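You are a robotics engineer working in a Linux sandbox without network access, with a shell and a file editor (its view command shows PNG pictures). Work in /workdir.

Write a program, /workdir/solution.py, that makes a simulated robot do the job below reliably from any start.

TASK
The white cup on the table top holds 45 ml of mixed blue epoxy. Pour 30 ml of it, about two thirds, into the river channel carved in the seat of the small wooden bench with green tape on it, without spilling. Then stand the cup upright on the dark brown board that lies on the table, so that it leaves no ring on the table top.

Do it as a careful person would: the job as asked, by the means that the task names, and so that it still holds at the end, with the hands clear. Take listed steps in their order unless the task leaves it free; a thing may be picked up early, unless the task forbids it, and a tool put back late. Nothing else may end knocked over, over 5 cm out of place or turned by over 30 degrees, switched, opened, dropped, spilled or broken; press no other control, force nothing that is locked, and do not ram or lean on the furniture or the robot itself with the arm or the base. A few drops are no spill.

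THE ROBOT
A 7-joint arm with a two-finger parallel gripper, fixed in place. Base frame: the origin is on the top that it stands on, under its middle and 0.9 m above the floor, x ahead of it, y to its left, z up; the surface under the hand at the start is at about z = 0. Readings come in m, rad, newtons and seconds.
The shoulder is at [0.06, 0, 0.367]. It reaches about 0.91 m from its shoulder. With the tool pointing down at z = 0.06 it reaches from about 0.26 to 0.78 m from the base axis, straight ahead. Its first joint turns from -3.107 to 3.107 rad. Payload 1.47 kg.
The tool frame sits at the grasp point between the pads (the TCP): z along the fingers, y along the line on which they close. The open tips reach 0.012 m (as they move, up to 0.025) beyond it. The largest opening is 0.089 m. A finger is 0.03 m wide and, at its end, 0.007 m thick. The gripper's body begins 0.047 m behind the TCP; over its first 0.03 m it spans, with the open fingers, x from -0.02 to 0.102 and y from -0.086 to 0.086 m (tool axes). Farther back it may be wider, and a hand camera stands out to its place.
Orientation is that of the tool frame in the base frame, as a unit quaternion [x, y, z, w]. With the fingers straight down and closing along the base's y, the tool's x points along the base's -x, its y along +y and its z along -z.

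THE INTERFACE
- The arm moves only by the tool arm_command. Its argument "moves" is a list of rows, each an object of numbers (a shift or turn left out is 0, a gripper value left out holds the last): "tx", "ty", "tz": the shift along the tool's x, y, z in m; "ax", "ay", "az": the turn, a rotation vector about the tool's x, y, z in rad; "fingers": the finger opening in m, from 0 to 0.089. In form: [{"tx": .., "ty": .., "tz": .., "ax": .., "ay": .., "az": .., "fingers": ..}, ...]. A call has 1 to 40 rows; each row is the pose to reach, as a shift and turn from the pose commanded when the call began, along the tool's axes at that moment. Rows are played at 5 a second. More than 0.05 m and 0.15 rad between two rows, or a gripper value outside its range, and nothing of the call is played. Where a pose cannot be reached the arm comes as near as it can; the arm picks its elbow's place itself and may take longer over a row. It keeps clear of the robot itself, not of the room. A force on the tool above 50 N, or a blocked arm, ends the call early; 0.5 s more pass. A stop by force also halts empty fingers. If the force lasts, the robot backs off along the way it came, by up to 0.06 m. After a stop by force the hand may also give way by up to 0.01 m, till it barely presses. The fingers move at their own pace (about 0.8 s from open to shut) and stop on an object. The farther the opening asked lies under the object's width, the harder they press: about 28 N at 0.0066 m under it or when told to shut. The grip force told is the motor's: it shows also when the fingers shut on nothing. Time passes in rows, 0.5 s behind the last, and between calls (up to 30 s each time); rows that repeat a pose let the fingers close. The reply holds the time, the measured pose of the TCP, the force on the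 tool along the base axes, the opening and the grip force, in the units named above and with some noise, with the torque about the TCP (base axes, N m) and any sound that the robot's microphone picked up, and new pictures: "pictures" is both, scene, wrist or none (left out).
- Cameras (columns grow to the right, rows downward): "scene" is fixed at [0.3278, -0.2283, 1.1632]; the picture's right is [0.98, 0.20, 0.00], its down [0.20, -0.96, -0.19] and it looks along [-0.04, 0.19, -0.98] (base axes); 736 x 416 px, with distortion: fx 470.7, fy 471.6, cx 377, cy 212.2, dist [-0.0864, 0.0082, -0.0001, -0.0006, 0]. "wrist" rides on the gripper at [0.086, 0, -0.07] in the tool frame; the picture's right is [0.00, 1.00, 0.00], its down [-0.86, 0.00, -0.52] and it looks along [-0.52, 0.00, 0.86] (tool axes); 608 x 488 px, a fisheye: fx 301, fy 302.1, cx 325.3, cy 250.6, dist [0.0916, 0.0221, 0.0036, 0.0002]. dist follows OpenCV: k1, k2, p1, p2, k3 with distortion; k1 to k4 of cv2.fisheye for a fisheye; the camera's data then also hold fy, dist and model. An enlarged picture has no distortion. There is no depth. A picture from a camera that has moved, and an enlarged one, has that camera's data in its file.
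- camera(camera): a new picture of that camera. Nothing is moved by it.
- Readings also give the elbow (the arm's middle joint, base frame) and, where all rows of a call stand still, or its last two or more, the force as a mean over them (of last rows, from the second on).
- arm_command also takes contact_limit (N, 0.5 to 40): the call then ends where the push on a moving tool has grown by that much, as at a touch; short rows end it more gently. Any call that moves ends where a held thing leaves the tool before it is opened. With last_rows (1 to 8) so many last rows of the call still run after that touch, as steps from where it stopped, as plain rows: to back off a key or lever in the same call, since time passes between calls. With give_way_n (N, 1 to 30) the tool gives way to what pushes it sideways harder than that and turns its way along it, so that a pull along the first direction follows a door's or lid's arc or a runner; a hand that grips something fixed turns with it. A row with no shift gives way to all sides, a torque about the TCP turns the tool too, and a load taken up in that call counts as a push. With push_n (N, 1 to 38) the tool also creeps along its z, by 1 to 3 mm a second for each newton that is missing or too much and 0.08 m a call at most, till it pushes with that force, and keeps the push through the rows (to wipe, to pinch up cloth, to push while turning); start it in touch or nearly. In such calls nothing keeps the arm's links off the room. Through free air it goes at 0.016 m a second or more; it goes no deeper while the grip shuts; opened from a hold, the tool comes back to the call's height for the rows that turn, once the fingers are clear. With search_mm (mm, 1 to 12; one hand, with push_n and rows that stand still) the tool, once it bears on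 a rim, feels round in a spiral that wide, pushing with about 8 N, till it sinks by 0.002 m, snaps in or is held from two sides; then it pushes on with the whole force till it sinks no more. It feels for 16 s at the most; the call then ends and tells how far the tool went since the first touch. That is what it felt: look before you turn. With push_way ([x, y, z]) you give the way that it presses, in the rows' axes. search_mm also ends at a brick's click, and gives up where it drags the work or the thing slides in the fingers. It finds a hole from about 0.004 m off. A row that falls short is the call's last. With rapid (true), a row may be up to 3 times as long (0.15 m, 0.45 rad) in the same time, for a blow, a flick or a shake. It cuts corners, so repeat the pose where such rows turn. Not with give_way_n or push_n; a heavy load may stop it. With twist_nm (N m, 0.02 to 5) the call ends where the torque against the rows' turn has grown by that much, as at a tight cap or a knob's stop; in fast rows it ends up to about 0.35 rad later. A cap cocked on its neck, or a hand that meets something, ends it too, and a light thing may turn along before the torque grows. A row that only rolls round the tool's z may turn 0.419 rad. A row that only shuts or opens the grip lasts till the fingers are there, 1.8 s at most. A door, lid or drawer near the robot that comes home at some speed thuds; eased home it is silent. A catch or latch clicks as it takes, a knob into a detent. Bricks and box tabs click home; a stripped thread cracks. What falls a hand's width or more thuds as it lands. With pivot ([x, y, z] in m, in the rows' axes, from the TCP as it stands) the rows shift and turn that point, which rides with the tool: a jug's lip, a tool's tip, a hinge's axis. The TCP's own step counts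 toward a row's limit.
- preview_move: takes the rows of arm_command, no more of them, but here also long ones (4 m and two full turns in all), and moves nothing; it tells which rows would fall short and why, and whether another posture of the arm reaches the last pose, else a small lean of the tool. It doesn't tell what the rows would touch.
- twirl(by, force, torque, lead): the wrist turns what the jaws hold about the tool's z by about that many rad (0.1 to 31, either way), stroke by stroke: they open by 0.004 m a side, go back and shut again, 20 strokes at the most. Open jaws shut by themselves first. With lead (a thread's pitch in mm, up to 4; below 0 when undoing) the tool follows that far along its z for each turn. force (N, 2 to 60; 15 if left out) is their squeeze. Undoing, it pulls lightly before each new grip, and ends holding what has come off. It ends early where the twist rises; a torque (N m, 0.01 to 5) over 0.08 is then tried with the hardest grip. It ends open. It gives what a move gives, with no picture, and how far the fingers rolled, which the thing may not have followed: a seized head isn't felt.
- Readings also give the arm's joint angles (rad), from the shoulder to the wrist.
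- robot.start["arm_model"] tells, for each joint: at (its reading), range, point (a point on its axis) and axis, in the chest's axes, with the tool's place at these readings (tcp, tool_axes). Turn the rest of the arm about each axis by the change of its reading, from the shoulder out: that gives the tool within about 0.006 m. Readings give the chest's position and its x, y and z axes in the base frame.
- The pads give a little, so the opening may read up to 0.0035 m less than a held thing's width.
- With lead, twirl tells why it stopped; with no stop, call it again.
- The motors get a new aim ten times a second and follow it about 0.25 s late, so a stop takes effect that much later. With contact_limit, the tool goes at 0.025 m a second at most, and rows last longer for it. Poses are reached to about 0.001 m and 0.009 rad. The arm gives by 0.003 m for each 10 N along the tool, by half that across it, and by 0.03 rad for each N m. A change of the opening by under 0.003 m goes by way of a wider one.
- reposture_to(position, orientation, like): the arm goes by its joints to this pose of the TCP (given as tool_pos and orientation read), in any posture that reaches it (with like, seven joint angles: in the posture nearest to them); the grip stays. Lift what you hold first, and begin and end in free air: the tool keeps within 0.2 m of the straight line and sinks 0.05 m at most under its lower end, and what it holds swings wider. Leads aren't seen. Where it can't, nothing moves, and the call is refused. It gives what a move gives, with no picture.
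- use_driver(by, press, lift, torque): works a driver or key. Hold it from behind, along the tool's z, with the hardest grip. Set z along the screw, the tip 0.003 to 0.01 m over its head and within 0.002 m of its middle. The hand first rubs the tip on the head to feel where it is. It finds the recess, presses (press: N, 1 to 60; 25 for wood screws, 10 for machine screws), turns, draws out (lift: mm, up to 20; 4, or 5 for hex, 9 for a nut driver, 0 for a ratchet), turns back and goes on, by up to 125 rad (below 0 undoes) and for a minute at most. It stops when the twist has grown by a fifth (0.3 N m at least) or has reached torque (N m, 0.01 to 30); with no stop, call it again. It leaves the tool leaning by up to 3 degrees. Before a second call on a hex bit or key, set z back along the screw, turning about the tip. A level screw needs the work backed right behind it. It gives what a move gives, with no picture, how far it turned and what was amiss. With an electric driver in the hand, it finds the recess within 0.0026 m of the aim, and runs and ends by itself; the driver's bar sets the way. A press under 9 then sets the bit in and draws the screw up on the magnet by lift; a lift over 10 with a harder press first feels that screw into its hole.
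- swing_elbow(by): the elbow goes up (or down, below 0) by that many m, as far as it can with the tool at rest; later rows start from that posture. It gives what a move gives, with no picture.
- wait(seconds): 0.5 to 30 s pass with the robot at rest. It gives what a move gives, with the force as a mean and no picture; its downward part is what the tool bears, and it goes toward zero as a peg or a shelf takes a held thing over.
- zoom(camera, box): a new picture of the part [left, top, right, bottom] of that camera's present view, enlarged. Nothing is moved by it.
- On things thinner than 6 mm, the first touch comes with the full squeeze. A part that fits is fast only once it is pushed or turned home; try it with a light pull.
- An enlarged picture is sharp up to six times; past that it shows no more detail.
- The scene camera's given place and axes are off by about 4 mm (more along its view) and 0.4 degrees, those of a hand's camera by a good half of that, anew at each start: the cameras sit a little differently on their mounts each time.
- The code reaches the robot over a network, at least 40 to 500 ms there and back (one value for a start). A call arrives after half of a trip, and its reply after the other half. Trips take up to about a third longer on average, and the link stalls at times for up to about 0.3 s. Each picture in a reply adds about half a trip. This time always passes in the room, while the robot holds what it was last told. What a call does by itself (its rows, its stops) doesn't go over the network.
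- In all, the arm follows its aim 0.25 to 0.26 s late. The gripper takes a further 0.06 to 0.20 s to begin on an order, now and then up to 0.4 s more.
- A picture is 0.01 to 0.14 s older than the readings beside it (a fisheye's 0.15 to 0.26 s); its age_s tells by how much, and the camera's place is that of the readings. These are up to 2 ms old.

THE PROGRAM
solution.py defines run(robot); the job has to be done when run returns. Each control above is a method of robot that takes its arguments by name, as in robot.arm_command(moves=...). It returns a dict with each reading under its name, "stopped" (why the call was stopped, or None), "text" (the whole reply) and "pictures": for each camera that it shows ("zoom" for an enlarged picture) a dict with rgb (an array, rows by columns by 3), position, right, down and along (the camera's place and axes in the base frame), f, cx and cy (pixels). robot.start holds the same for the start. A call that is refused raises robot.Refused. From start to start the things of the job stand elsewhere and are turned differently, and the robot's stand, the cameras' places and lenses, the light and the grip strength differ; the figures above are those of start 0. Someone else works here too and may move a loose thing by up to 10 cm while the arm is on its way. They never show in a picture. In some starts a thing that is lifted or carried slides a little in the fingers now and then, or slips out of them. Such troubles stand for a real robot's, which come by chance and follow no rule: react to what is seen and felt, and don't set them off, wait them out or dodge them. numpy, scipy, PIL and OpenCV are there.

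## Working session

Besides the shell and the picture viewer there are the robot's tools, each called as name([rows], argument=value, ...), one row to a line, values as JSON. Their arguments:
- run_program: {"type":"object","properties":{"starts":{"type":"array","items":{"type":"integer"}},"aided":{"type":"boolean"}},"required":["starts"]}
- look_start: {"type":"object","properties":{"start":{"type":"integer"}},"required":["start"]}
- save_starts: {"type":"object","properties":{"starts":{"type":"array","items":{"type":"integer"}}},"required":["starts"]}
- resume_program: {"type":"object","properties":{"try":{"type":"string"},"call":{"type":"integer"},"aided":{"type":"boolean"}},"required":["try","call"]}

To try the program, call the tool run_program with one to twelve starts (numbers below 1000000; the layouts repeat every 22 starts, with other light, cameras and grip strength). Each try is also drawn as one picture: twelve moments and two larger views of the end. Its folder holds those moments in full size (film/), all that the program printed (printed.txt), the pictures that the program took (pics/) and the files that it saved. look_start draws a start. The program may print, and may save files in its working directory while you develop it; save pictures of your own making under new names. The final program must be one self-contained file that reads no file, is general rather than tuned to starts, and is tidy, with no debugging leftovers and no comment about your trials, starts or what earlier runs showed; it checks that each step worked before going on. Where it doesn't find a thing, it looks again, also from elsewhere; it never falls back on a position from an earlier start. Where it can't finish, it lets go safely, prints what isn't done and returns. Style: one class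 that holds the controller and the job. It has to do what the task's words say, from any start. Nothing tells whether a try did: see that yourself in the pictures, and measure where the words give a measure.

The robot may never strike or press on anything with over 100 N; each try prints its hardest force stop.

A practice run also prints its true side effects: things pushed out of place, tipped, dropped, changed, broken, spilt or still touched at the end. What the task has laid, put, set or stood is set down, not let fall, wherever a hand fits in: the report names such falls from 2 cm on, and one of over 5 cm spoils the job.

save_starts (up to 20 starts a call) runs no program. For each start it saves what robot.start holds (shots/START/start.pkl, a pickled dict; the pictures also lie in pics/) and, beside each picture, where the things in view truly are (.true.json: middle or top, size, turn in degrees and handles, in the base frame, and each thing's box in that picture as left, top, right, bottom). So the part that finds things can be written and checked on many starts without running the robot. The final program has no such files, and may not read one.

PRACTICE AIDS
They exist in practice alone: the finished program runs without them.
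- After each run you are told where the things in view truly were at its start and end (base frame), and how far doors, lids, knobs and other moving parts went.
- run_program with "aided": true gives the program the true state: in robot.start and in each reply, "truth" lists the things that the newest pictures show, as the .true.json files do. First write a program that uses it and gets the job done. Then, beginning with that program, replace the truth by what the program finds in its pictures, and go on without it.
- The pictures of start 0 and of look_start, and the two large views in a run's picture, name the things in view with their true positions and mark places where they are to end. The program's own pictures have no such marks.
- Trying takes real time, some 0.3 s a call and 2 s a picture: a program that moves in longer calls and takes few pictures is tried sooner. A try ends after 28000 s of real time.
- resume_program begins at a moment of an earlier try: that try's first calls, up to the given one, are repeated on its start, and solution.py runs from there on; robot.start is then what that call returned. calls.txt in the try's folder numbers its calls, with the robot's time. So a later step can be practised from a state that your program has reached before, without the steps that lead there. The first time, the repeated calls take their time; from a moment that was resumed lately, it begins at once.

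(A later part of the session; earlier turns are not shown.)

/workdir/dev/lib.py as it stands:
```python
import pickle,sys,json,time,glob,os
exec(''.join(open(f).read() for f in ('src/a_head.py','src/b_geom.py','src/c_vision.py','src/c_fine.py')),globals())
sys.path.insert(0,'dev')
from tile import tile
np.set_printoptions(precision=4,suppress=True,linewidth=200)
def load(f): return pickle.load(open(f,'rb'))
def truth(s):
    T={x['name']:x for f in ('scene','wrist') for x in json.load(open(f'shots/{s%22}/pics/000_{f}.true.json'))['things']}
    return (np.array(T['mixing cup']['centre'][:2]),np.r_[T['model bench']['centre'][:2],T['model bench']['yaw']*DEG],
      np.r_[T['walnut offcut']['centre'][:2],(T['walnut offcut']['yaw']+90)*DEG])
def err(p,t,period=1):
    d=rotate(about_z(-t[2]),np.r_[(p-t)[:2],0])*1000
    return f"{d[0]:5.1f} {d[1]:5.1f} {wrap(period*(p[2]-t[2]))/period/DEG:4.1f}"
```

```bash
cd /workdir; cat src/c_vision.py src/c_fine.py
```

```text
# ---------------------------------------------------------------- pictures
# A view is a camera's picture with "log" (its colours' logarithms) and "clear" (1 where the
# robot and what it holds do not block the sight).

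def camera_axes(view):
    return np.array([view["right"], view["down"], view["along"]], float)


def focal(view):
    return np.array([view["f"], view.get("fy", view["f"])], float)


def project(view, points):
    """Pixels of base frame points."""
    seen = (points - view["position"]) @ camera_axes(view).T
    if view.get("model") == "fisheye":
        side = np.hypot(seen[..., 0], seen[..., 1]) + 1e-12
        angle = np.arctan2(side, seen[..., 2])
        bent = angle * np.polyval(np.r_[view["dist"][::-1], 1], angle ** 2)
        flat = seen[..., :2] * (bent / side)[..., None]
    else:
        flat = seen[..., :2] / np.maximum(seen[..., 2:], 1e-3)
        if view.get("dist") is not None:
            k1, k2, _, _, k3 = view["dist"]
            square = np.minimum((flat ** 2).sum(-1, keepdims=True), 2.0)
            flat = flat * np.polyval([k3, k2, k1, 1], square)
    return flat * focal(view) + (view["cx"], view["cy"])


def rays(view, pixels):
    """Unit directions, in the base frame, of pixels."""
    flat = ((pixels - (view["cx"], view["cy"])) / focal(view)).reshape(-1, 1, 2)
    if view.get("model") == "fisheye":
        flat = cv2.fisheye.undistortPoints(flat, np.eye(3), np.array(view["dist"], float))
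    elif view.get("dist") is not None:
        flat = cv2.undistortPoints(flat, np.eye(3), np.array(view["dist"], float))
    flat = flat.reshape(pixels.shape)
    ways = np.concatenate([flat, np.ones_like(flat[..., :1])], -1) @ camera_axes(view)
    return ways / np.linalg.norm(ways, axis=-1, keepdims=True)


def blocked(eye, ways, middles, radii):
    """Which lines of sight from the eye pass through one of the balls."""
    offsets = middles - eye
    distance = np.linalg.norm(offsets, axis=-1)
    outside = distance > radii + 0.012
    cone = np.sqrt(1 - (radii[outside] / distance[outside]) ** 2)
    return (ways @ (offsets[outside] / distance[outside, None]).T > cone).any(-1)


def make_view(picture, middles, radii):
    """A view of a picture, or of another view, in which these balls block the sight."""
    view = dict(picture, position=np.array(picture["position"], float))
    height, width = picture["rgb"].shape[:2]
    pixels = np.stack(np.meshgrid(np.linspace(1.5, width - 2.5, width // 4),
                                  np.linspace(1.5, height - 2.5, height // 4)), -1)
    clear = ~blocked(view["position"], rays(view, pixels), middles, radii + 0.004)
    view["clear"] = cv2.resize(clear.astype(np.float32), (width, height)) * picture.get("clear", 1)
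    view["clear"][picture["rgb"].max(-1) < 3] = 0
    view["log"] = np.log(picture["rgb"].astype(np.float32) + 8)
    return view


def sample(view, image, points):
    """An image of this view, read where the points (rows by columns by 3) show; 0 outside it."""
    pixels = project(view, points).astype(np.float32)
    return cv2.remap(image, pixels[..., 0], pixels[..., 1], cv2.INTER_LINEAR)


def visible(view, points):
    return sample(view, view["clear"], points) > 0.99


def blur(image, sigma):
    return cv2.GaussianBlur(image, (0, 0), sigma)


def ramp(value, low, high):
    return np.clip((value - low) / (high - low), 0, 1)


def box_round(view, points):
    """The part of the picture that shows these points, or None where they lie outside it."""
    pixels = project(view, points).reshape(-1, 2)
    size = np.array(view["rgb"].shape[1::-1])
    low, high = np.maximum(pixels.min(0), 0), np.minimum(pixels.max(0), size - 1)
    return [int(v) for v in (*low, *high)] if (high - low).min() > 20 else None


def colours(view):
    """Lightness, warmth (red over blue) and yellowness, against the white of the table top."""
    log = blur(view["log"], 0.7)
    light, spread = log.mean(-1), np.ptp(log, axis=-1)
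    plain = (view["clear"] > 0.99) & (spread < 0.22) & (log.max(-1) < np.log(258))
    plain |= not plain.any()
    white = np.median(log[plain & (light >= np.percentile(light[plain], 90) - 0.3)], 0)
    red, green, blue = np.moveaxis(log - white.astype(np.float32), -1, 0)
    return (red + green + blue) / 3, red - blue, green - blue


# ---------------------------------------------------------------- finding things on the table

def search_table(view, height, images, shapes, judge, yaws):
    """The best place for a flat shape at this height, and its score.

    `shapes` gives masks for points in the thing's frame. `judge` scores the images' means
    under them, and gets the share of the first mask that is in sight.
    """
    plane = on_thing((0.5, 0, 0), grid((0.75, 0.95), 0.007), height)
    patch = grid((0.2, 0.2), 0.007)
    size = [fft.next_fast_len(n + len(patch), True) for n in plane.shape[:2]]
    middle = tuple(slice(len(patch) // 2, len(patch) // 2 + n) for n in plane.shape[:2])
    seen = visible(view, plane).astype(np.float32)
    layers = fft.rfft2([sample(view, blur(image.astype(np.float32), 1), plane) * seen
                        for image in images] + [seen], size)
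    best = (-np.inf, None)
    for yaw in yaws:
        masks = np.array(shapes(on_thing((0, 0, -yaw), -patch, 0)[..., :2]), np.float32)
        masks = fft.rfft2(masks / masks.sum((1, 2), keepdims=True), size)

        def spread(layer, mask):
            return fft.irfft2(layers[layer] * masks[mask], size)[middle]

        shares = [spread(-1, mask) for mask in range(len(masks))]
        score = judge(lambda layer, mask: spread(layer, mask) / np.maximum(shares[mask], 0.05),
                      shares[0])
        cell = np.unravel_index(score.argmax(), score.shape)
        best = max(best, (float(score[cell]), np.r_[plane[cell][:2], yaw]), key=lambda b: b[0])
    return best


def beyond(local, half):
    return (abs(local) - half).max(-1)


def spot_bench(view):
    """The rough place of the bench: a pale wooden seat with the darker channel in it."""
    light, warm, yellow = colours(view)
    wood = ramp(warm, 0.15, 0.26) * ramp(light, -0.95, -0.7) * ramp(yellow, 0.03, 0.1)

    def shapes(local):
        out, off = beyond(local, SEAT_HALF), channel_distance(local)
        inside = out < -0.004
        return (inside, (out > 0.004) & (out < 0.02), inside & (off < CHANNEL_HALF),
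                inside & (off > CHANNEL_HALF + 0.003) & (off < CHANNEL_HALF + 0.02))

    def judge(mean, share):
        channel = np.clip(mean(1, 3) - mean(1, 2), -0.2, 0.2)
        return (mean(0, 0) - 0.5 * mean(0, 1) + 2 * channel) * ramp(share, 0.2, 0.6)

    score, place = search_table(view, SEAT_HEIGHT, (wood, np.clip(light, -0.9, 0.3)), shapes, judge,
                                np.arange(0, 360, 5) * DEG)
    return place if score > 1.1 else None


def spot_board(view):
    """The rough place of the board: a dark brown strip on the white table."""
    light, warm, yellow = colours(view)
    brown = ramp(warm, 0.15, 0.28) * ramp(-light, 0.4, 0.6) * ramp(yellow, -0.04, 0.03)
    table = ramp(light, -0.6, -0.35) * (1 - ramp(warm, 0.15, 0.3))

    def shapes(local):
        out = beyond(local, BOARD_HALF)
        return out < -0.003, (out > 0.006) & (out < 0.025)

    def judge(mean, share):
        return (mean(0, 0) - mean(0, 1)) * ramp(mean(1, 1), 0.1, 0.4) * ramp(share, 0.2, 0.6)

    score, place = search_table(view, BOARD_HEIGHT, (brown, table), shapes, judge,
                                np.arange(0, 180, 3) * DEG)
    return place if score > 0.7 else None


def spot_cup(view, volume, base):
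    """A score and the rough place of a cup's foot at this height: blue with white wall all round."""
    light, warm, _ = colours(view)
    level, radius = pool_of(volume)
    blue = (ramp(-warm, 0.25, 0.6) * view["clear"]).astype(np.float32)
    white = (ramp(light, -1.1, -0.7) * (1 - ramp(abs(warm), 0.15, 0.3))).astype(np.float32)
    _, _, stats, middles = cv2.connectedComponentsWithStats((blue > 0.5).astype(np.uint8))
    pool = np.vstack([ring(r * radius, level, 16) for r in (0.3, 0.6, 0.85)])
    wall = np.vstack([ring(radius + 0.008, level), ring(0.037, 0.08), ring(0.042, 0.09)])
    shifts = on_thing((0, 0, 0), grid((0.03, 0.03), 0.002), 0).reshape(-1, 1, 3)
    best = (0.45, None)
    for way in rays(view, middles)[1:][stats[1:, cv2.CC_STAT_AREA] > 25]:
        middle = view["position"] + way * (base + level - view["position"][2]) / min(way[2], -1e-3)
        if np.hypot(*middle[:2]) > 1.1 or middle[0] < -0.2:
            continue
        feet = middle - level * UP + shifts
        to_eye = view["position"] - middle
        at_rim = pool + to_eye * (CUP_HEIGHT - level) / to_eye[2]
        open_pool = pool[np.hypot(at_rim[:, 0], at_rim[:, 1]) < RIM_RADIUS]
        if len(open_pool) < 12:
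            continue
        on_pool = wall + to_eye * (level - wall[:, 2:]) / to_eye[2]
        open_wall = wall[np.hypot(on_pool[:, 0], on_pool[:, 1]) > radius + 0.004]
        whiteness = sample(view, white, feet + open_wall).mean(1)
        score = np.sqrt(sample(view, blue, feet + open_pool).mean(1)) * ramp(whiteness, 0.6, 1)
        best = max(best, (score.max(), feet[score.argmax(), 0]), key=lambda b: b[0])
    return best


def clutter_heights(view, board):
    """For each pixel, how tall the thing may be that shows there: wood lies low, tools do not."""
    light, warm, yellow = colours(view)
    wooden = (warm > 0.15) & (yellow > 0.3 * warm) & (light > -1)
    tall = ~wooden & ((light < -1) | (np.ptp([warm, yellow, 0 * warm], axis=0) > 0.3))
    heights = np.float32(0.055 * wooden + 0.11 * tall)
    if board is not None:
        edge = on_thing(board, outline(BOARD_HALF + 0.008)[0], BOARD_HEIGHT / 2)
        cv2.fillPoly(heights, [project(view, edge)[np.argsort(np.arctan2(*in_thing(board, edge)))]
                               .clip(-1e4, 1e4).astype(np.int32)], 0)
    speck = max(round(0.009 * view["f"] / view["position"][2]), 1)
    return ndimage.grey_dilation(ndimage.grey_opening(heights, speck), 2 * speck)


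# ---------------------------------------------------------------- fitting outlines

def best_mix(response, step, patterns, amounts):
    """The mix of patterns of offsets that collects most response across an outline.

    `response` has a row for each point of the outline and a column for each offset. Also gives
    each point's column for that mix. What the outline leaves open stays near zero.
    """
    mixes = np.stack(np.meshgrid(*amounts), -1).reshape(-1, len(amounts))
    middle, scores = response.shape[1] // 2, -100 * np.linalg.norm(mixes, axis=1)
    for row, pattern in zip(response, patterns / step):
        scores += row.take(np.rint(mixes @ pattern).astype(int) + middle, mode="clip")
    mix = mixes[scores.argmax()]
    return mix, np.clip(np.rint(patterns @ mix / step).astype(int) + middle, 0, 2 * middle)


def fit_outline(view, place, points, normals, heights, respond):
    """Move a guessed place until an outline lies on its edges in the picture.

    Gives the place, and for each point of the outline whether it is in sight and on an edge.
    """
    step, lever = 0.0005, 0.15
    local = points[:, None] + normals[:, None] * steps(0.05, step)[:, None]
    rows = np.arange(len(points))
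    for reach, cell in ((0.024, 0.002), (0.004, 0.0005)):
        across = on_thing(place, local, heights[:, None])
        seen = ndimage.minimum_filter1d(visible(view, across), 13)
        response = respond(sample(view, blur(view["log"], 0.6), across)) * seen
        turning = (points[:, 0] * normals[:, 1] - points[:, 1] * normals[:, 0]) / lever
        mix, columns = best_mix(ndimage.gaussian_filter1d(response, 0.7 * cell / step), step,
                                np.column_stack([normals, turning]),
                                (steps(reach, cell), steps(reach, cell), steps(0.7 * reach, cell)))
        place = np.r_[on_thing(place, mix[:2], 0)[:2], place[2] + mix[2] / lever]
    return place, seen[rows, columns], ndimage.maximum_filter1d(response, 7)[rows, columns] > 0.45


def sides(profiles, width):
    """The mean of so many samples on the inner side of each offset, and on its outer side."""
    means = ndimage.uniform_filter1d(profiles, width, 1)
    return np.roll(means, width // 2 + 1, 1), np.roll(means, -(width // 2 + 1), 1)


def fit_bench(view, place, least):
    """The bench's place from the edges of its seat and channel; None unless so many points fit."""
    points, normals = outline(SEAT_HALF)
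    count = len(points)
    line, run = along_channel(np.linspace(0.08, 0.92, 35))
    for side in (-1, 1):
        outward = heading(run + side * np.pi / 2)[:, :2]
        points, normals = np.vstack([points, line + CHANNEL_HALF * outward]), np.vstack([normals, outward])

    def respond(log):
        inner, outer = sides(log[:count], 5)
        change = np.linalg.norm(inner - outer, axis=-1)
        seat = change / (change + 0.12) * ramp(inner[..., 0] - inner[..., 2], 0.12, 0.22)
        inner, outer = sides(log[count:], 13)
        paler = (outer - inner).mean(-1).clip(0)
        return np.vstack([seat, paler / (paler + 0.1) * ramp(outer[..., 0] - outer[..., 2], 0.12, 0.22)])

    place, seen, found = fit_outline(view, place, points, normals, np.full(len(points), SEAT_HEIGHT), respond)
    seat, channel = (found[part].sum() / max(seen[part].sum(), least / 2)
                     for part in (slice(count), slice(count, None)))
    return place if seat > 0.5 and channel > 0.7 and found.sum() >= least else None


def fit_board(view, place, least):
    """The board's place from its outline on the table or floor; None unless so many points fit."""
    points, normals = outline(BOARD_HALF)
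    to_eye = rotate(about_z(-place[2]), view["position"] - on_thing(place, points, 0))
    heights = np.where((to_eye[:, :2] * normals).sum(1) > 0, 0.001, BOARD_HEIGHT)

    def respond(log):
        inner, outer = sides(log, 5)
        paler = (outer - inner)[..., 2].clip(0)
        inner, outer = sides(log[..., 0] - log[..., 2], 13)
        browner = (inner - outer).clip(0)
        return np.maximum(paler / (paler + 0.25), browner / (browner + 0.22)) * ramp(browner, 0.04, 0.14)

    place, seen, found = fit_outline(view, place, points, normals, heights, respond)
    return place if found.sum() >= max(0.65 * seen.sum(), least) else None


def trace_ring(view, middle, attitude, radius, slack, respond):
    """Lines of sight to a nearly round edge near a guessed circle, its radius within the slack."""
    angles = np.arange(120) * 3 * DEG
    ways = heading(angles) @ attitude.T
    patterns = np.stack([np.cos(angles), np.sin(angles), 1 + 0 * angles, np.cos(2 * angles)], 1)
    step, offsets = 0.0001, steps(0.018, 0.0001)
    for shift, cell, widen in ((0.012, 0.0008, 3), (0.0012, 0.0003, 1)):
        across = middle + ways[:, None] * (radius + offsets)[:, None]
        response = respond(across)
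        mix, columns = best_mix(ndimage.gaussian_filter1d(response, widen), step, patterns, (
            steps(shift, cell), steps(shift, cell), steps(slack, cell), steps(slack / 2, cell)))
        middle = middle + attitude[:, :2] @ mix[:2]
    near = np.where(abs(np.arange(len(offsets)) - columns[:, None]) <= 7, response, 0)
    rows = np.flatnonzero(near.max(1) > 0.4)
    sights = across[rows, near[rows].argmax(1)] - view["position"]
    return sights / np.linalg.norm(sights, axis=1, keepdims=True)


def trace_pool(view, middle, attitude, radius, slack):
    """Lines of sight to the edge of the epoxy, where blue gives way to the paler wall."""
    log = blur(view["log"], 0.7)

    def respond(across):
        red, _, blue = np.moveaxis(sample(view, log, across), -1, 0)
        rise = ndimage.gaussian_filter1d(ndimage.grey_opening(red, (1, 15)), 1.2, order=1).clip(0)
        blueness = ndimage.maximum_filter1d(blue - red, 13)
        return (rise / (rise + 0.05) * ramp(np.roll(blueness, 8, 1), 0.4, 0.6)
                * (1 - ramp(np.roll(blueness, -11, 1), 0.5, 0.7)))

    return trace_ring(view, middle, attitude, radius, slack, respond)


def trace_rim(view, middle, attitude):
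    """Lines of sight to the rim's outer edge, known by the edges of the lip just inside it."""
    log = blur(view["log"], 0.8)

    def respond(across):
        slope = abs(ndimage.gaussian_filter1d(sample(view, log, across), 1.5, 1, order=1)).mean(-1)
        edges = slope / (slope + 0.01)
        return sum(weight * np.roll(edges, shift, 1) for shift, weight in RIM_EDGES)

    return trace_ring(view, middle, attitude, RIM_RADIUS, 0.005, respond)


def on_plane(eye, sights, point, normal):
    """Where lines of sight meet a plane, from that point of it."""
    return eye - point + sights * ((point - eye) @ normal / (sights @ normal))[:, None]


def fit_circle(eye, sights, middle, radius, least):
    """The shift that lays a level circle on lines of sight; None unless so many of them fit."""
    if len(sights) < least:
        return None
    points = on_plane(eye, sights, middle, UP)[:, :2]

    def misfit(shift):
        return np.linalg.norm(points - shift, axis=1) - radius

    shift = least_squares(misfit, np.zeros(2), loss="soft_l1", f_scale=0.0005, x_scale=0.001).x
    return np.r_[shift, 0] if (abs(misfit(shift)) < 0.003).sum() >= least else None


def fit_cup(eye, rim, pool, foot, attitude, volume):
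    """The cup's pose and content from sights of its rim and its epoxy; and the share that fits.

    The fingers press the cup slightly oval, which is fitted too.
    """
    def pose(x):
        turned = attitude @ turn([x[3], x[4], 0])
        return foot + x[:3] + (attitude - turned)[:, 2] * CUP_HEIGHT, turned

    def misfit(x):
        base, turned = pose(x)
        level, radius = pool_of(x[5])
        oval = (1, 1 - x[6])
        lip = on_plane(eye, rim, base + CUP_HEIGHT * turned[:, 2], turned[:, 2]) @ turned
        edge = on_plane(eye, pool, base + level * turned[:, 2], UP) @ turned
        return np.r_[np.linalg.norm(lip[:, :2] / oval, axis=1) - RIM_RADIUS,
                     np.linalg.norm(edge[:, :2] / oval, axis=1) - radius - TAPER * edge[:, 2]]

    x = np.r_[np.zeros(5), volume, 0.04]
    for loss in ("soft_l1", "cauchy"):
        x = least_squares(misfit, x, loss=loss, f_scale=0.00015, x_scale="jac", gtol=None).x
    close = abs(misfit(x)) < 0.0004
    return *pose(x), x[5], min(close[:len(rim)].sum(), close[len(rim):].sum()) / 120


def finger_offset(view, position, orientation):
    """How far to the side the picture puts the middle between the two fingers."""
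    side, along = np.meshgrid(steps(0.075, 0.00025), np.linspace(-0.02, 0.015, 30))
    points = position + np.stack([0.008 + 0 * side, side, along], -1) @ orientation.T
    dark = 1 - ramp(sample(view, blur(view["log"], 1), points).max(-1), np.log(50), np.log(100))
    edges = ndimage.gaussian_filter1d(dark, 2, order=1)
    shifts = np.arange(-64, 65)
    match = [-(edges * np.roll(edges[:, ::-1], shift, 1)).sum() for shift in shifts]
    return shifts[np.argmax(match)] * 0.00025 / 2


def pool_middle(view, expected, volume):
    """The bluest disc of the epoxy's size near where it is expected, in the held cup."""
    blue = ramp(view["log"][..., 2] - view["log"][..., 0], 0.4, 0.7).astype(np.float32)
    disc = np.vstack([ring(share * pool_of(volume)[1], 0, 16) for share in (0.4, 0.7, 0.95)])
    middles = expected + on_thing((0, 0, 0), grid((0.03, 0.03), 0.002), 0).reshape(-1, 1, 3)
    scores = sample(view, blue, middles + disc).mean(1)
    return middles[scores > scores.max() - 0.05].mean((0, 1))
```

```bash
cd /workdir; cat src/e_plan.py; cat dev/h1.py dev/x7.py dev/x9.py; cat runs/022_start12/calls.txt | head -40; ls runs/022_start12 runs/022_start1/pics
```

```text
    # ------------------------------------------------------------ planning

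    def posture_cost(self, joints, hand, cup_place=None):
        """How tight these postures are against limits and things; infinite where they touch."""
        middles, radii = body_balls(self.arm, joints, hand)
        owner = np.r_[self.arm["owner"], np.full(len(hand), 6)]
        moving, link, far = owner > 0, (owner > 0) & (owner < 6), (owner > 3)

        def gap(distance, part):
            return (distance(middles[:, part]) - radii[part]).min(1)

        def apart(first, second):
            offsets = middles[:, first, None] - middles[:, None, second]
            return (np.linalg.norm(offsets, axis=-1) - radii[first, None] - radii[second]).min((1, 2))

        def things(points):
            distance = np.full(points.shape[:-1], 1.0)
            if self.bench is not None:
                distance = box_distance(points, self.bench, SEAT_HALF + 0.003, SEAT_HEIGHT + 0.003)
            return distance

        def stand(points):
            return np.minimum.reduce([box_distance(points, *PLATE),
                                      post_distance(points, MAST, 0.03, 0, 0.8),
                                      post_distance(points, MAST, 0.08, 0.78, 0.95)])

        def clutter(points):
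            cells = np.moveaxis((points - ROOM_CORNER) / ROOM_CELL, -1, 0)
            return ndimage.map_coordinates(self.clutter, cells, order=1, mode="nearest")

        links = np.minimum(gap(things, link), gap(lambda p: p[..., 2] - BOARD_HEIGHT, link))
        if cup_place is not None:
            links = np.minimum(links, gap(
                lambda p: post_distance(p, cup_place, RIM_RADIUS, 0, cup_place[2] + CUP_HEIGHT + 0.01), link))
        fingers = gap(things, owner == 6)
        bare = (owner == 6) & (np.arange(len(owner)) < len(self.arm["owner"]) + len(HAND))
        itself = np.minimum.reduce([gap(stand, moving), apart(far, owner < 2),
                                    apart(bare, (owner > 1) & (owner < 5))])
        limit = np.minimum(joints - self.arm["limits"][:, 0], self.arm["limits"][:, 1] - joints).min(1)
        bend = joints[:, 3] - STRAIGHT_ELBOW
        loose = gap(clutter, link | bare)
        cost = (4 * shortfall(links, 0.07) + 0.3 * shortfall(links, 0.17) + 2 * shortfall(fingers, 0.035)
                + 2 * shortfall(itself, 0.04) + 1.5 * shortfall(limit, 0.35) + shortfall(bend, 0.6)
                + shortfall(loose, 0.03))
        free = (links > 0.012) & (fingers > 0.008) & (itself > 0) & (limit > 0.04) & (bend > 0.08)
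        return np.where(free, cost, np.inf)

    def follow(self, joints, path, hand, cup_place=None):
        """Play candidate paths on the arm's model. Gives the last postures and each path's cost."""
        count, steps = path[0].shape[:2]
        joints = np.array(np.broadcast_to(joints, (count, 7)))
        worst, travel = np.zeros(count), np.zeros(count)
        for step in range(steps):
            alive = np.flatnonzero(np.isfinite(worst))
            if not len(alive):
                break
            moved = joints[alive]
            for _ in range(4):
                motion, error = step_toward(self.arm, moved, path[0][alive, step], path[1][alive, step])
                moved = moved + motion
            stride = abs(moved - joints[alive]).max(1)
            cost = self.posture_cost(moved, hand, cup_place) + 4 * np.maximum(stride - 0.35, 0)
            worst[alive] = np.maximum(worst[alive], np.where(error < 0.002, cost, np.inf))
            travel[alive] += stride
            joints[alive] = moved
        return joints, worst + 0.05 * travel

    def grasp_options(self):
        """Ways to take the cup, the best for each pitch first, with the postures that they need."""
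        shoulder = self.arm["points"][0]
        foot = self.cup
        bearing = np.arctan2(*(foot - shoulder)[1::-1])
        seeds = np.array([(bearing - swing / 2, 0.5, swing, 1.8, roll, flex, 0)
                          for swing in (-1, 0, 1)
                          for roll, flex in ((0, -0.3), (-1.6, 0.9), (1.6, 0.9), (-1.3, -0.8),
                                             (1.3, -0.8), (0, 1.5))])
        facing = np.repeat(bearing + np.arange(-180, 180, 15) * DEG, len(seeds))
        feet = np.tile(foot, (len(facing), 1))
        options = []
        for pitch in (45 * DEG, 37 * DEG, 28 * DEG):
            hold = hold_at(pitch)
            leave = leave_path(hold, feet, facing)
            joints = np.tile(seeds, (len(facing) // len(seeds), 1))
            for _ in range(40):
                motion, error = step_toward(self.arm, joints, leave[0][:, 0], leave[1][:, 0], 1e-3)
                joints = wrap(joints + motion)
            good = np.flatnonzero(error < 0.001)
            above, going = self.follow(joints[good], (leave[0][good], leave[1][good]), HAND, foot)
            lift = lift_path(hold, feet[good], facing[good], np.linspace(foot[2] + 0.02, CARRY_HEIGHT, 6))
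            lifted, lifting = self.follow(joints[good], lift, hand_with_cup(hold))
            coming = np.max([self.posture_cost(self.joints + share * (above - self.joints), HAND, foot)
                             for share in np.linspace(0.15, 0.85, 6)], 0)
            costs = (going + 0.5 * lifting + 2 * (45 * DEG - pitch) + 0.2 * np.minimum(coming, 10)
                     + 0.01 * abs(above - self.joints).sum(1))
            options += [{"cost": cost, "pitch": pitch, "facing": face, "above": a, "lifted": b}
                        for cost, face, a, b in zip(costs, facing[good], above, lifted)
                        if np.isfinite(cost)]
        distinct = []
        for option in sorted(options, key=lambda option: option["cost"]):
            peers = [other for other in distinct if other["pitch"] == option["pitch"]]
            if all(abs(option["lifted"] - other["lifted"]).max() > 0.35 for other in peers):
                distinct.append({**option, "rank": len(peers)})
        return sorted(distinct, key=lambda option: option["rank"])

    def pour_options(self, joints, hold, foot, facing, coarse=False):
        """Ways to pour from this carrying pose, best first."""
        shares = (0.2, 0.35, 0.52, 0.7) if coarse else (0.14, 0.2, 0.28, 0.36, 0.44, 0.52, 0.62, 0.72, 0.8)
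        share, way, side = (a.ravel() for a in np.meshgrid(
            shares, np.arange(0, 360, 20 if coarse else 10) * DEG, (-POUR_SIDE, POUR_SIDE)))
        local, run = along_channel(share)
        target = on_thing(self.bench, local, SEAT_HEIGHT)
        way = way + self.bench[2] + run
        tilt = tilt_path(hold, target, way, way - side, np.linspace(0, LAST_TILT, 8))
        wrists = tilt[0] - WRIST_LENGTH * tilt[1][..., 2] - self.arm["points"][0]
        near = np.flatnonzero(np.linalg.norm(wrists, axis=-1).max(1) < WRIST_REACH)
        share, way, side, run, target = (a[near] for a in (share, way, side, run, target))
        over = target - RIM_RADIUS * heading(way) + (CARRY_HEIGHT - SEAT_HEIGHT) * UP
        hand = hand_with_cup(hold)
        carry = carry_path(hold, self.arm["points"][0], foot, facing, over, way - side)
        upright, carrying = self.follow(joints, carry, hand)
        good = np.flatnonzero(np.isfinite(carrying))
        costs = np.full(len(near), np.inf)
        costs[good] = carrying[good] + self.follow(
            upright[good], (tilt[0][near[good]], tilt[1][near[good]]), hand)[1]
        costs += 3 * (share - 0.48) ** 2 + 0.25 * np.sin(way - self.bench[2] - run) ** 2
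        return [{"cost": costs[i], "share": share[i], "way": way[i], "facing": way[i] - side[i],
                 "foot": over[i], "upright": upright[i]}
                for i in np.argsort(costs)[:12] if np.isfinite(costs[i])]

    def standing_costs(self, joints, hold, foot, facing, spots, to_facings):
        """The cost of carrying the cup to each spot, standing it there and leaving it."""
        over = spots * (1, 1, 0) + CARRY_HEIGHT * UP
        down = join(carry_path(hold, self.arm["points"][0], foot, facing, over, to_facings),
                    lift_path(hold, spots, to_facings, np.linspace(CARRY_HEIGHT, spots[0, 2] - 0.004, 7)))
        standing, costs = self.follow(joints, down, hand_with_cup(hold))
        good = np.flatnonzero(np.isfinite(costs))
        costs[good] += 0.5 * self.follow(
            standing[good], leave_path(hold, spots[good], to_facings[good]), HAND)[1]
        return costs

    def place_options(self, joints, hold, foot, facing, coarse=False):
        """Ways to stand the cup on the board from this carrying pose, best first."""
        along, to_facing = (a.ravel() for a in np.meshgrid(
            np.linspace(-0.14, 0.14, 5 if coarse else 15), np.arange(0, 360, 15) * DEG))
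        spots = on_thing(self.board, np.stack([along, 0 * along], -1), BOARD_HEIGHT)
        over = spots + (CARRY_HEIGHT - BOARD_HEIGHT) * UP
        costs = (self.standing_costs(joints, hold, foot, facing, spots, to_facing)
                 + 30 * along ** 2 + 0.3 * np.cos(to_facing - self.board[2]) ** 2)
        return [{"cost": costs[i], "facing": to_facing[i], "foot": over[i]}
                for i in np.argsort(costs)[:12] if np.isfinite(costs[i])]

    def plan_grasps(self):
        """Grasps from which the pour and the setting down can follow, best first."""
        plans = []
        for grasp in self.grasp_options()[:30]:
            best = min((plan["total"] for plan in plans), default=np.inf)
            if grasp["rank"] >= 2 and best < 2.5 or grasp["rank"] >= 4 and plans:
                break
            hold = hold_at(grasp["pitch"])
            pours = self.pour_options(grasp["lifted"], hold, np.r_[self.cup[:2], CARRY_HEIGHT],
                                      grasp["facing"], coarse=True)
            for pour in pours[:2]:
                places = self.place_options(pour["upright"], hold, pour["foot"], pour["facing"], coarse=True)
                if places:
                    plans.append({**grasp, "total": grasp["cost"] + pour["cost"] + places[0]["cost"],
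                                  "pour": pour, "place": places[0]})
                    break
        return sorted(plans, key=lambda plan: plan["total"])


# ---- development hooks
import pickle, time, traceback
SAY = open('say.txt', 'w') if __name__ != 'solution' or __import__('os').getcwd() != '/workdir' else None


class Spy:
    loud = True

    def __init__(self, robot):
        self.robot, self.start, self.Refused, self.truth, self.n, self.t = robot, robot.start, robot.Refused, {}, 0, 0
        self.log, self.gap, self.name = open('log.txt', 'w'), 1, 'start'
        self.note(robot.start)

    def note(self, r):
        for t in r.get('truth') or []:
            self.truth[t['name']] = t
        self.t = r.get('time_s', self.t)
        for l in r.get('text', '').split('\n'):
            if 'heard' in l: print('   !!', self.n, l)
        if 'finger_gap' in r:
            if self.log: self.log.write(f"{self.n} {self.t} {self.name} gap {r['finger_gap']} f {r['grip_force']} pos {r['tool_pos']} F {r['ft_force']} {[(t['centre'], t['tilt']) for t in r.get('truth') or [] if 'cup' in t['name']]}\n"); self.log.flush()
            if self.loud and 0.05 < r['finger_gap'] < self.gap - 0.00055 < 0.08 and self.name != 'grip': print('   !! slide', self.n, self.t, self.gap, r['finger_gap'], r['grip_force'])
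            self.gap = r['finger_gap']
        if self.loud and r.get('stopped') and 'as much as was asked' not in r['stopped']: print('   !! stopped', self.n, r['stopped'][:60])

    def __getattr__(self, name):
        def call(**k):
            self.n += 1; self.name = 'grip' if 'fingers' in k.get('moves', [{}])[0] else name
            r = getattr(self.robot, name)(**k)
            self.note(r)
            return r
        return call


def _err(j):
    T = j.robot.truth; o = ''
    def e(p, t, per):
        d = rotate(about_z(-t[2]), np.r_[(p - t)[:2], 0]) * 1000
        return f"{d[0]:.1f} {d[1]:.1f} {wrap(per * (p[2] - t[2])) / per / DEG:.1f}"
    if 'mixing cup' in T:
        t = T['mixing cup']
        if j.hold is not None:
            f, a = j.cup_pose(); o += f" held {np.round((f + a[:, 2] * .047 - t['centre']) * 1000, 1)} tilt {np.degrees(np.arccos(min(a[2, 2], 1))):.1f}/{t['tilt']}"
        elif j.cup is not None:
            o += f" cup {np.round((j.cup + UP * .047 - t['centre']) * 1000, 1)}"
    if 'model bench' in T and j.bench is not None:
        t = T['model bench']; o += ' bench ' + e(j.bench, np.r_[t['centre'][:2], t['yaw'] * DEG], 1)
    if 'walnut offcut' in T and j.board is not None:
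        t = T['walnut offcut']; o += ' board ' + e(j.board, np.r_[t['centre'][:2], (t['yaw'] + 90) * DEG], 2)
    return o


class Dev(EpoxyJob):
    def say(self, what):
        print(f"[{self.robot.n:3d} {self.robot.t:6.1f}] {what} | gap {self.reply['finger_gap']} f {self.reply['grip_force']} |{_err(self)}", file=SAY, flush=True)

    def look(self, camera, box=None):
        v = super().look(camera, box)
        pickle.dump({'view': {k: x for k, x in v.items() if k not in ('log', 'clear')}, 'pos': self.position, 'R': self.orientation, 'q': self.joints,
                     'hold': self.hold, 'bench': self.bench, 'board': self.board, 'cup': self.cup, 'volume': self.volume, 'truth': dict(self.robot.truth), 'camera': camera, 'box': box},
                    open(f'v{self.robot.n:03d}.pkl', 'wb'))
        return v

    def look_round(self, *n):
        super().look_round(*n); self.say(f'look_round {n} lost {self.lost} off {np.round(np.array(self.camera_offsets) * 1000, 1)}')

    def go_above_cup(self):
        p = super().go_above_cup()
        self.say(f"above total {p['total']:.2f} cost {p['cost']:.2f} pitch {p['pitch'] / DEG:.0f} facing {p['facing'] / DEG:.0f} dq {np.round(self.joints - p['above'], 2)}"); return p

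    def centre_cup(self):
        old = self.cup; self.cup = c = super().centre_cup(); self.say('centre_cup'); self.cup = old; return c

    def gauge_cup(self, base=None):
        r = super().gauge_cup(base)
        self.say(f"gauge {r:.2f} full {self.full_reading or 0:.2f} hold {np.round(self.hold[0] * 1000, 1)} up {np.round(self.hold[1][2], 3)} sq {(width_at(self.hold) - self.reply['finger_gap']) * 1000:.1f}"); return r

    def sits_still(self, view):
        r = super().sits_still(view)
        self.say(f"still {r} {np.round((self.mark_rim(view) - self.rim_mark) * 1000, 1)}")
        if not r: print('   !! not still', self.robot.n)
        return r

    def grip(self, opening):
        g = self.reply['finger_gap'], self.reply['grip_force']
        super().grip(opening); self.say(f'grip {opening:.4f}')
        if opening < SHUT: print('   !! tighten', self.robot.n, g, f'sq {(width_at(self.hold) - g[0]) * 1000:.1f}', f'{opening:.4f}', self.reply['finger_gap'], self.reply['grip_force'])

    def check_board(self):
        n = self.robot.n + 1; old = self.board
        super().check_board(); self.say(f"check_board {'wrist' if n == self.robot.n else 'hidden' if old is self.board else 'scene'}")

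    def measure_content(self):
        super().measure_content(); self.say(f'VOLUME {self.volume:.1f}')

    def go_over_bench(self):
        o = super().go_over_bench()
        self.say(f"over cost {o['cost']:.2f} share {o['share']} side {(o['way'] - o['facing']) / DEG:.0f} dq {np.round(self.joints - o['upright'], 2)}"); return o

    def take_aim(self, view):
        super().take_aim(view); self.say('aim')

    def tilt(self, option, start, end, swing):
        super().tilt(option, start, end, swing)
        if swing < 0.01: self.say(f'tilt {end / DEG:.1f}')

    def set_down(self, spot, facing):
        self.say(f'set_down {np.round(spot, 4)}'); super().set_down(spot, facing); self.say('down')

    def right_cup(self):
        print('   at', [f'{f.name}:{f.lineno}' for f in traceback.extract_tb(__import__('sys').exc_info()[2])]); super().right_cup(); self.say('recovered')


def run(robot):
    j = Dev(Spy(robot)); j.run(); j.say('end')


class Weigh(Dev):
    def weigh(self):
        f = []
        for _ in range(16):
            self.pause(30); f.append(self.reply['mean force'][2])
        return np.mean(f)

    def set_down(self, spot, facing):
        w = self.weigh()
        super().set_down(spot, facing)
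        z = self.weigh()
        print(f'WEIGH {z - w:.3f} N (zero {z:.3f}) = {45 - (0.557 - (z - w)) / 0.0112:.1f} ml; gauge {self.volume:.1f} full {self.full_reading}')


def run(robot):
    j = Weigh(Spy(robot)); j.run(); j.say('end')


class Watch(Weigh):
    def tilt(self, option, start, end, swing):
        super().tilt(option, start, end, swing)
        if swing < 0.01:
            target = on_thing(self.bench, along_channel(option["share"])[0], SEAT_HEIGHT)
            v = self.look('wrist'); b = box_round(v, target + np.vstack([ring(0.05, 0), ring(0.05, 0.07)]))
            if b: self.look('wrist', b)
            v = self.look('scene'); self.look('scene', box_round(v, target + ring(0.1, 0)))


def run(robot):
    j = Watch(Spy(robot)); j.run(); j.say('end')
1 0.1 s camera
2 0.5 s camera
3 14.9 s reposture_to
4 15.2 s camera
5 15.6 s camera
6 24.3 s arm_command
7 24.6 s camera
8 25.4 s zoom
9 30.2 s arm_command
10 30.6 s camera
11 31.2 s zoom
12 33.6 s arm_command
13 35.8 s arm_command
14 36.0 s camera
15 36.7 s zoom
16 39.8 s arm_command
17 42.7 s arm_command
18 42.9 s camera
19 43.6 s zoom
20 44.3 s camera
21 44.7 s camera
22 51.9 s arm_command
23 53.5 s arm_command
24 55.2 s wait
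25 55.4 s camera
26 56.0 s zoom
27 58.5 s arm_command
28 58.8 s camera
29 59.2 s zoom
30 59.9 s camera
31 60.2 s camera
32 67.5 s arm_command
33 69.2 s arm_command
34 71.4 s arm_command
35 74.4 s arm_command
36 75.9 s arm_command
37 76.2 s camera
38 76.5 s camera
39 89.9 s reposture_to
40 90.1 s camera
runs/022_start1/pics:
000_scene.json
000_scene.png
000_wrist.json
000_wrist.png
001_scene.json
001_scene.png
002_wrist.json
002_wrist.png
005_scene.json
005_scene.png
006_wrist.json
006_wrist.png
009_wrist.json
009_wrist.png
010_zoom.json
010_zoom.png
013_wrist.json
013_wrist.png
014_zoom.json
014_zoom.png
017_wrist.json
017_wrist.png
018_zoom.json
018_zoom.png
023_wrist.json
023_wrist.png
024_zoom.json
024_zoom.png
025_scene.json
025_scene.png
026_wrist.json
026_wrist.png
029_scene.json
029_scene.png
030_wrist.json
030_wrist.png
033_wrist.json
033_wrist.png
034_zoom.json
034_zoom.png
036_wrist.json
036_wrist.png
040_wrist.json
040_wrist.png
045_wrist.json
045_wrist.png
046_zoom.json
046_zoom.png
047_scene.json
047_scene.png
048_zoom.json
048_zoom.png
050_wrist.json
050_wrist.png
053_wrist.json
053_wrist.png
054_zoom.json
054_zoom.png
055_scene.json
055_scene.png
056_zoom.json
056_zoom.png
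064_wrist.json
064_wrist.png
065_zoom.json
065_zoom.png
066_scene.json
066_scene.png
067_wrist.json
067_wrist.png
070_scene.json
070_scene.png
071_wrist.json
071_wrist.png
073_wrist.json
073_wrist.png
074_zoom.json
074_zoom.png
075_wrist.json
075_wrist.png
078_wrist.json
078_wrist.png
079_zoom.json
079_zoom.png
080_wrist.json
080_wrist.png
141_wrist.json
141_wrist.png
142_zoom.json
142_zoom.png
143_wrist.json
143_wrist.png

runs/022_start12:
calls.txt
film
film.png
log.txt
pics
printed.txt
say.txt
solution.py
v001.pkl
v002.pkl
v004.pkl
v005.pkl
v007.pkl
v008.pkl
v010.pkl
v011.pkl
v014.pkl
v015.pkl
v018.pkl
v019.pkl
v020.pkl
v021.pkl
v025.pkl
v026.pkl
v028.pkl
v029.pkl
v030.pkl
v031.pkl
v037.pkl
v038.pkl
v040.pkl
v041.pkl
v043.pkl
v044.pkl
v048.pkl
v049.pkl
v051.pkl
v052.pkl
v054.pkl
v055.pkl
v059.pkl
v060.pkl
v062.pkl
v063.pkl
v065.pkl
v066.pkl
v070.pkl
v071.pkl
v073.pkl
v074.pkl
v076.pkl
v077.pkl
```

```bash
cd /workdir; cat runs/022_start12/printed.txt; sed -n 1,40p runs/022_start12/log.txt | cut -c1-220; cat dev/mont.py dev/t15.py | head -60
```

```text
   !! slide 22 51.9 0.0744 0.0729 3.9
   !! stopped 22 stopped in row 10: the held thing left the tool; the command
Trouble: the arm stopped: stopped in row 10: the held thing left the tool; the commanded pose is now the measured one.
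   at ['attempt:1407', 'finish:1438', 'pour:1329', 'go_over_bench:1559', 'go_over_bench:1272', 'carry:1258', 'move:820']
   !! tighten 27 (0.0729, 3.6) sq 5.0 0.0689 0.0704 6.8
   !! 32 heard: thud
   !! slide 32 67.5 0.0704 0.0685 0.0
   !! stopped 32 stopped in row 14: the held thing left the tool; the command
   !! tighten 33 (0.0685, 0.0) sq 9.8 0.0658 0.0652 0.1
Trouble: the cup is not in the fingers.
   at ['attempt:1407', 'finish:1438', 'pour:1329', 'go_over_bench:1559', 'go_over_bench:1272', 'carry:1258', 'move:818', 'check_grip:837']
Trouble: the cup does not show where it stood.
   at ['attempt:1407', 'finish:1436', 'take_cup:1226', 'centre_cup:1534', 'centre_cup:959']
Trouble: the cup does not show where it stood.
   at ['attempt:1407', 'finish:1436', 'take_cup:1226', 'centre_cup:1534', 'centre_cup:959']
Trouble: the cup does not show where it stood.
   at ['attempt:1407', 'finish:1436', 'take_cup:1226', 'centre_cup:1534', 'centre_cup:959']
Trouble: the cup does not show where it stood.
   at ['attempt:1407', 'finish:1436', 'take_cup:1226', 'centre_cup:1534', 'centre_cup:959']
Not done: 30 ml were to be poured; about 0 ml have left the cup.
Not done: the cup is not on the board.
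0 0.0 start gap 0.0888 f 0.1 pos [0.0795, -0.3749, 0.4867] F [0.6, 0.3, 0.4] [([0.3, -0.468, 0.047], 0)]
3 14.9 reposture_to gap 0.0888 f 0.0 pos [0.3671, -0.4544, 0.3549] F [-0.1, -0.8, 0.5] [([0.3, -0.468, 0.047], 0)]
6 24.3 arm_command gap 0.0888 f 0.0 pos [0.3677, -0.4565, 0.1186] F [-0.1, 0.2, -0.3] [([0.3, -0.468, 0.047], 0)]
9 30.2 arm_command gap 0.0888 f 0.1 pos [0.3157, -0.4641, 0.0644] F [0.2, -0.4, -0.3] [([0.3, -0.468, 0.047], 0)]
12 33.6 arm_command gap 0.0888 f 0.1 pos [0.3177, -0.4646, 0.0663] F [-0.4, 0.2, -0.3] [([0.3, -0.468, 0.047], 0)]
13 35.8 grip gap 0.0747 f 7.6 pos [0.3181, -0.4647, 0.0675] F [0.8, -0.1, 3.5] [([0.299, -0.469, 0.047], 0)]
16 39.8 arm_command gap 0.0744 f 6.9 pos [0.3178, -0.4652, 0.0856] F [0.6, 0.5, -1.6] [([0.299, -0.469, 0.065], 0)]
17 42.7 arm_command gap 0.0744 f 6.4 pos [0.3159, -0.466, 0.3222] F [0.2, -0.6, -1.0] [([0.297, -0.47, 0.302], 0)]
22 51.9 arm_command gap 0.0729 f 3.9 pos [0.4034, -0.5163, 0.3225] F [-0.5, 1.2, -0.6] [([0.389, -0.534, 0.302], 6)]
23 53.5 arm_command gap 0.0729 f 4.0 pos [0.4038, -0.5149, 0.3224] F [0.0, -0.1, -0.5] [([0.389, -0.532, 0.302], 6)]
24 55.2 wait gap 0.0729 f 3.6 pos [0.4037, -0.5149, 0.3224] F [0.2, 0.0, -0.9] [([0.389, -0.532, 0.302], 6)]
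27 58.5 grip gap 0.0704 f 6.8 pos [0.4037, -0.515, 0.3222] F [0.0, 0.4, 1.0] [([0.389, -0.533, 0.301], 6)]
32 67.5 arm_command gap 0.0685 f 0.0 pos [0.5236, -0.5146, 0.321] F [0.0, -1.2, 0.0] [([0.436, -0.396, 0.042], 68)]
33 69.2 grip gap 0.0652 f 0.1 pos [0.5247, -0.5136, 0.3212] F [-0.3, -0.6, 0.0] [([0.436, -0.388, 0.034], 81)]
34 71.4 grip gap 0.0889 f 0.2 pos [0.5247, -0.5136, 0.3212] F [0.0, 0.4, 0.8] [([0.436, -0.388, 0.034], 81)]
35 74.4 arm_command gap 0.0889 f 0.0 pos [0.506, -0.4591, 0.37] F [-0.2, 0.1, 0.0] [([0.436, -0.388, 0.034], 81)]
36 75.9 arm_command gap 0.0889 f 0.0 pos [0.5056, -0.4597, 0.3699] F [-0.2, -0.2, -0.2] [([0.436, -0.388, 0.034], 81)]
39 89.9 reposture_to gap 0.0889 f 0.1 pos [0.4359, -0.3868, 0.3555] F [0.9, -0.1, -0.3] [([0.436, -0.388, 0.034], 81)]
42 98.3 arm_command gap 0.0889 f 0.1 pos [0.4328, -0.4038, 0.1184] F [0.2, -0.6, 0.5] [([0.436, -0.388, 0.034], 81)]
45 101.8 grip gap 0.0889 f 0.1 pos [0.4328, -0.4038, 0.1183] F [0.4, 0.2, -0.1] [([0.436, -0.388, 0.034], 81)]
46 104.7 arm_command gap 0.0889 f 0.0 pos [0.4651, -0.361, 0.1715] F [-0.5, 0.4, 0.4] [([0.436, -0.388, 0.034], 81)]
47 107.2 arm_command gap 0.0889 f 0.0 pos [0.4675, -0.3617, 0.3556] F [0.0, -0.5, -0.5] [([0.436, -0.388, 0.034], 81)]
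50 120.0 reposture_to gap 0.0889 f 0.1 pos [0.4372, -0.4026, 0.355] F [0.1, -0.1, 0.2] [([0.436, -0.388, 0.034], 81)]
53 130.5 arm_command gap 0.0889 f 0.0 pos [0.4372, -0.4066, 0.1192] F [0.1, -1.2, 0.3] [([0.436, -0.388, 0.034], 81)]
56 133.8 grip gap 0.0889 f 0.1 pos [0.437, -0.4061, 0.1191] F [-0.9, 1.1, 0.3] [([0.436, -0.388, 0.034], 81)]
57 136.8 arm_command gap 0.0889 f 0.0 pos [0.4717, -0.3644, 0.1715] F [0.5, -0.5, 0.1] [([0.436, -0.388, 0.034], 81)]
58 139.3 arm_command gap 0.0889 f 0.0 pos [0.4716, -0.3648, 0.3554] F [-0.2, -0.8, 0.3] [([0.436, -0.388, 0.034], 81)]
61 151.2 reposture_to gap 0.0889 f 0.0 pos [0.4365, -0.4031, 0.3551] F [-0.3, -1.2, 0.0] [([0.436, -0.388, 0.034], 81)]
64 159.9 arm_command gap 0.0889 f 0.0 pos [0.434, -0.4029, 0.118] F [0.3, 0.5, -0.2] [([0.436, -0.388, 0.034], 81)]
67 163.2 grip gap 0.0889 f 0.1 pos [0.434, -0.403, 0.1183] F [0.4, 0.5, -0.2] [([0.436, -0.388, 0.034], 81)]
68 166.2 arm_command gap 0.0889 f 0.0 pos [0.4675, -0.3616, 0.1709] F [0.0, 0.1, -0.1] [([0.436, -0.388, 0.034], 81)]
69 168.7 arm_command gap 0.0889 f 0.0 pos [0.4681, -0.3626, 0.3546] F [0.1, 0.3, -0.7] [([0.436, -0.388, 0.034], 81)]
72 181.2 reposture_to gap 0.0889 f 0.0 pos [0.4358, -0.404, 0.3548] F [-0.3, -0.6, -0.7] [([0.436, -0.388, 0.034], 81)]
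75 191.5 arm_command gap 0.0889 f 0.1 pos [0.4358, -0.4019, 0.1181] F [0.1, -0.7, 0.4] [([0.436, -0.388, 0.034], 81)]
78 194.8 grip gap 0.0889 f 0.1 pos [0.436, -0.4017, 0.1184] F [-0.3, -0.1, 0.4] [([0.436, -0.388, 0.034], 81)]
79 197.7 arm_command gap 0.0889 f 0.1 pos [0.4697, -0.3624, 0.1719] F [0.1, -0.9, -1.0] [([0.436, -0.388, 0.034], 81)]
80 200.3 arm_command gap 0.0889 f 0.0 pos [0.4688, -0.3616, 0.3546] F [0.2, 0.5, -0.2] [([0.436, -0.388, 0.034], 81)]
import pickle, json, numpy as np, cv2
for s in range(24):
    d=pickle.load(open(f'shots/{s}/start.pkl','rb'))
    t=json.load(open(f'shots/{s}/pics/000_scene.true.json'))['things']
    t2=json.load(open(f'shots/{s}/pics/000_wrist.true.json'))['things']
    T={x['name']:x for x in t+t2}
    print(s,d['tool_pos'],d['pictures']['scene']['position'],d['pictures']['scene']['along'], d['joint angles'])
    for k,x in T.items(): print('    ',k,x.get('centre'),x.get('size'),x.get('yaw'),x.get('foot_top_z')) if 'tape' not in k else None
for g in range(4):
    ims=[]
    for s in range(g*6,g*6+6):
        d=pickle.load(open(f'shots/{s}/start.pkl','rb'))
        im=d['pictures']['scene']['rgb'][:,:,::-1].copy()
        cv2.putText(im,str(s),(5,25),0,1,(0,255,255),2)
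        ims.append(im)
    cv2.imwrite(f'out/m{g}.png',np.vstack([np.hstack(ims[i:i+2]) for i in (0,2,4)]))
exec(open('dev/lib.py').read())
def V(run,n):
    d=load(f'runs/{run}/v{n:03d}.pkl'); s=int(run.split('start')[1])
    arm=read_arm(load('shots/0/start.pkl'))
    hand=HAND if d['hold'] is None else hand_with_cup(d['hold'],CUP_OUTLINE)
    m,r=body_balls(arm,d['q'][None],hand)
    return make_view(d['view'],m[0],r),d
def draw_board(v,place,least=14):
    rec={}
    global fit_outline
    orig=fit_outline
    def spy(view,place,points,normals,heights,respond):
        r=orig(view,place,points,normals,heights,respond); rec.update(r=r,points=points,heights=heights); return r
    fit_outline=spy; res=fit_board(v,place,least); fit_outline=orig
    im=(v['rgb'][:,:,::-1]*(0.6+0.4*v['clear'][...,None])).astype(np.uint8); p,seen,found=rec['r']
    for u,s,f in zip(project(v,on_thing(p,rec['points'],rec['heights'])),seen,found):
        cv2.circle(im,tuple(np.rint(u).astype(int)),2,(0,255,0) if f else (0,0,255) if s else (128,128,128),-1)
    print(res,seen.sum(),found.sum()); return im
if __name__=='__main__':
  ims=[]
  for run,n in (('015_start0',55),('015_start0',57),('015_start0',144),('015_start5',57),('015_start5',60),('015_start18',57)):
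    v,d=V(run,n); ims.append(draw_board(v,d['board']))
  cv2.imwrite('out/a.png',tile(ims,3,1))
```

```bash
cd /workdir; cat > dev/t30.py <<'E'
import sys, glob, cv2, numpy as np
rows=[]
for r in sys.argv[1:]:
    fs=sorted(glob.glob(f'runs/{r}/pics/*_zoom.png'))
    fs=[f for f in fs if 41<int(f.split('/')[-1][:3])<60]
    row=[]
    for f in fs[:4]:
        im=cv2.imread(f); s=min(400/im.shape[1],330/im.shape[0]); im=cv2.resize(im,None,fx=s,fy=s,interpolation=cv2.INTER_AREA)
        c=np.zeros((330,400,3),np.uint8); c[:im.shape[0],:im.shape[1]]=im; row.append(c)
    while len(row)<4: row.append(np.zeros((330,400,3),np.uint8))
    rows.append(np.hstack(row))
cv2.imwrite('out/a.png',np.vstack(rows))
E
python3 dev/t30.py 022_start1 022_start2 022_start3 022_start4
```

```text
(no output)
```

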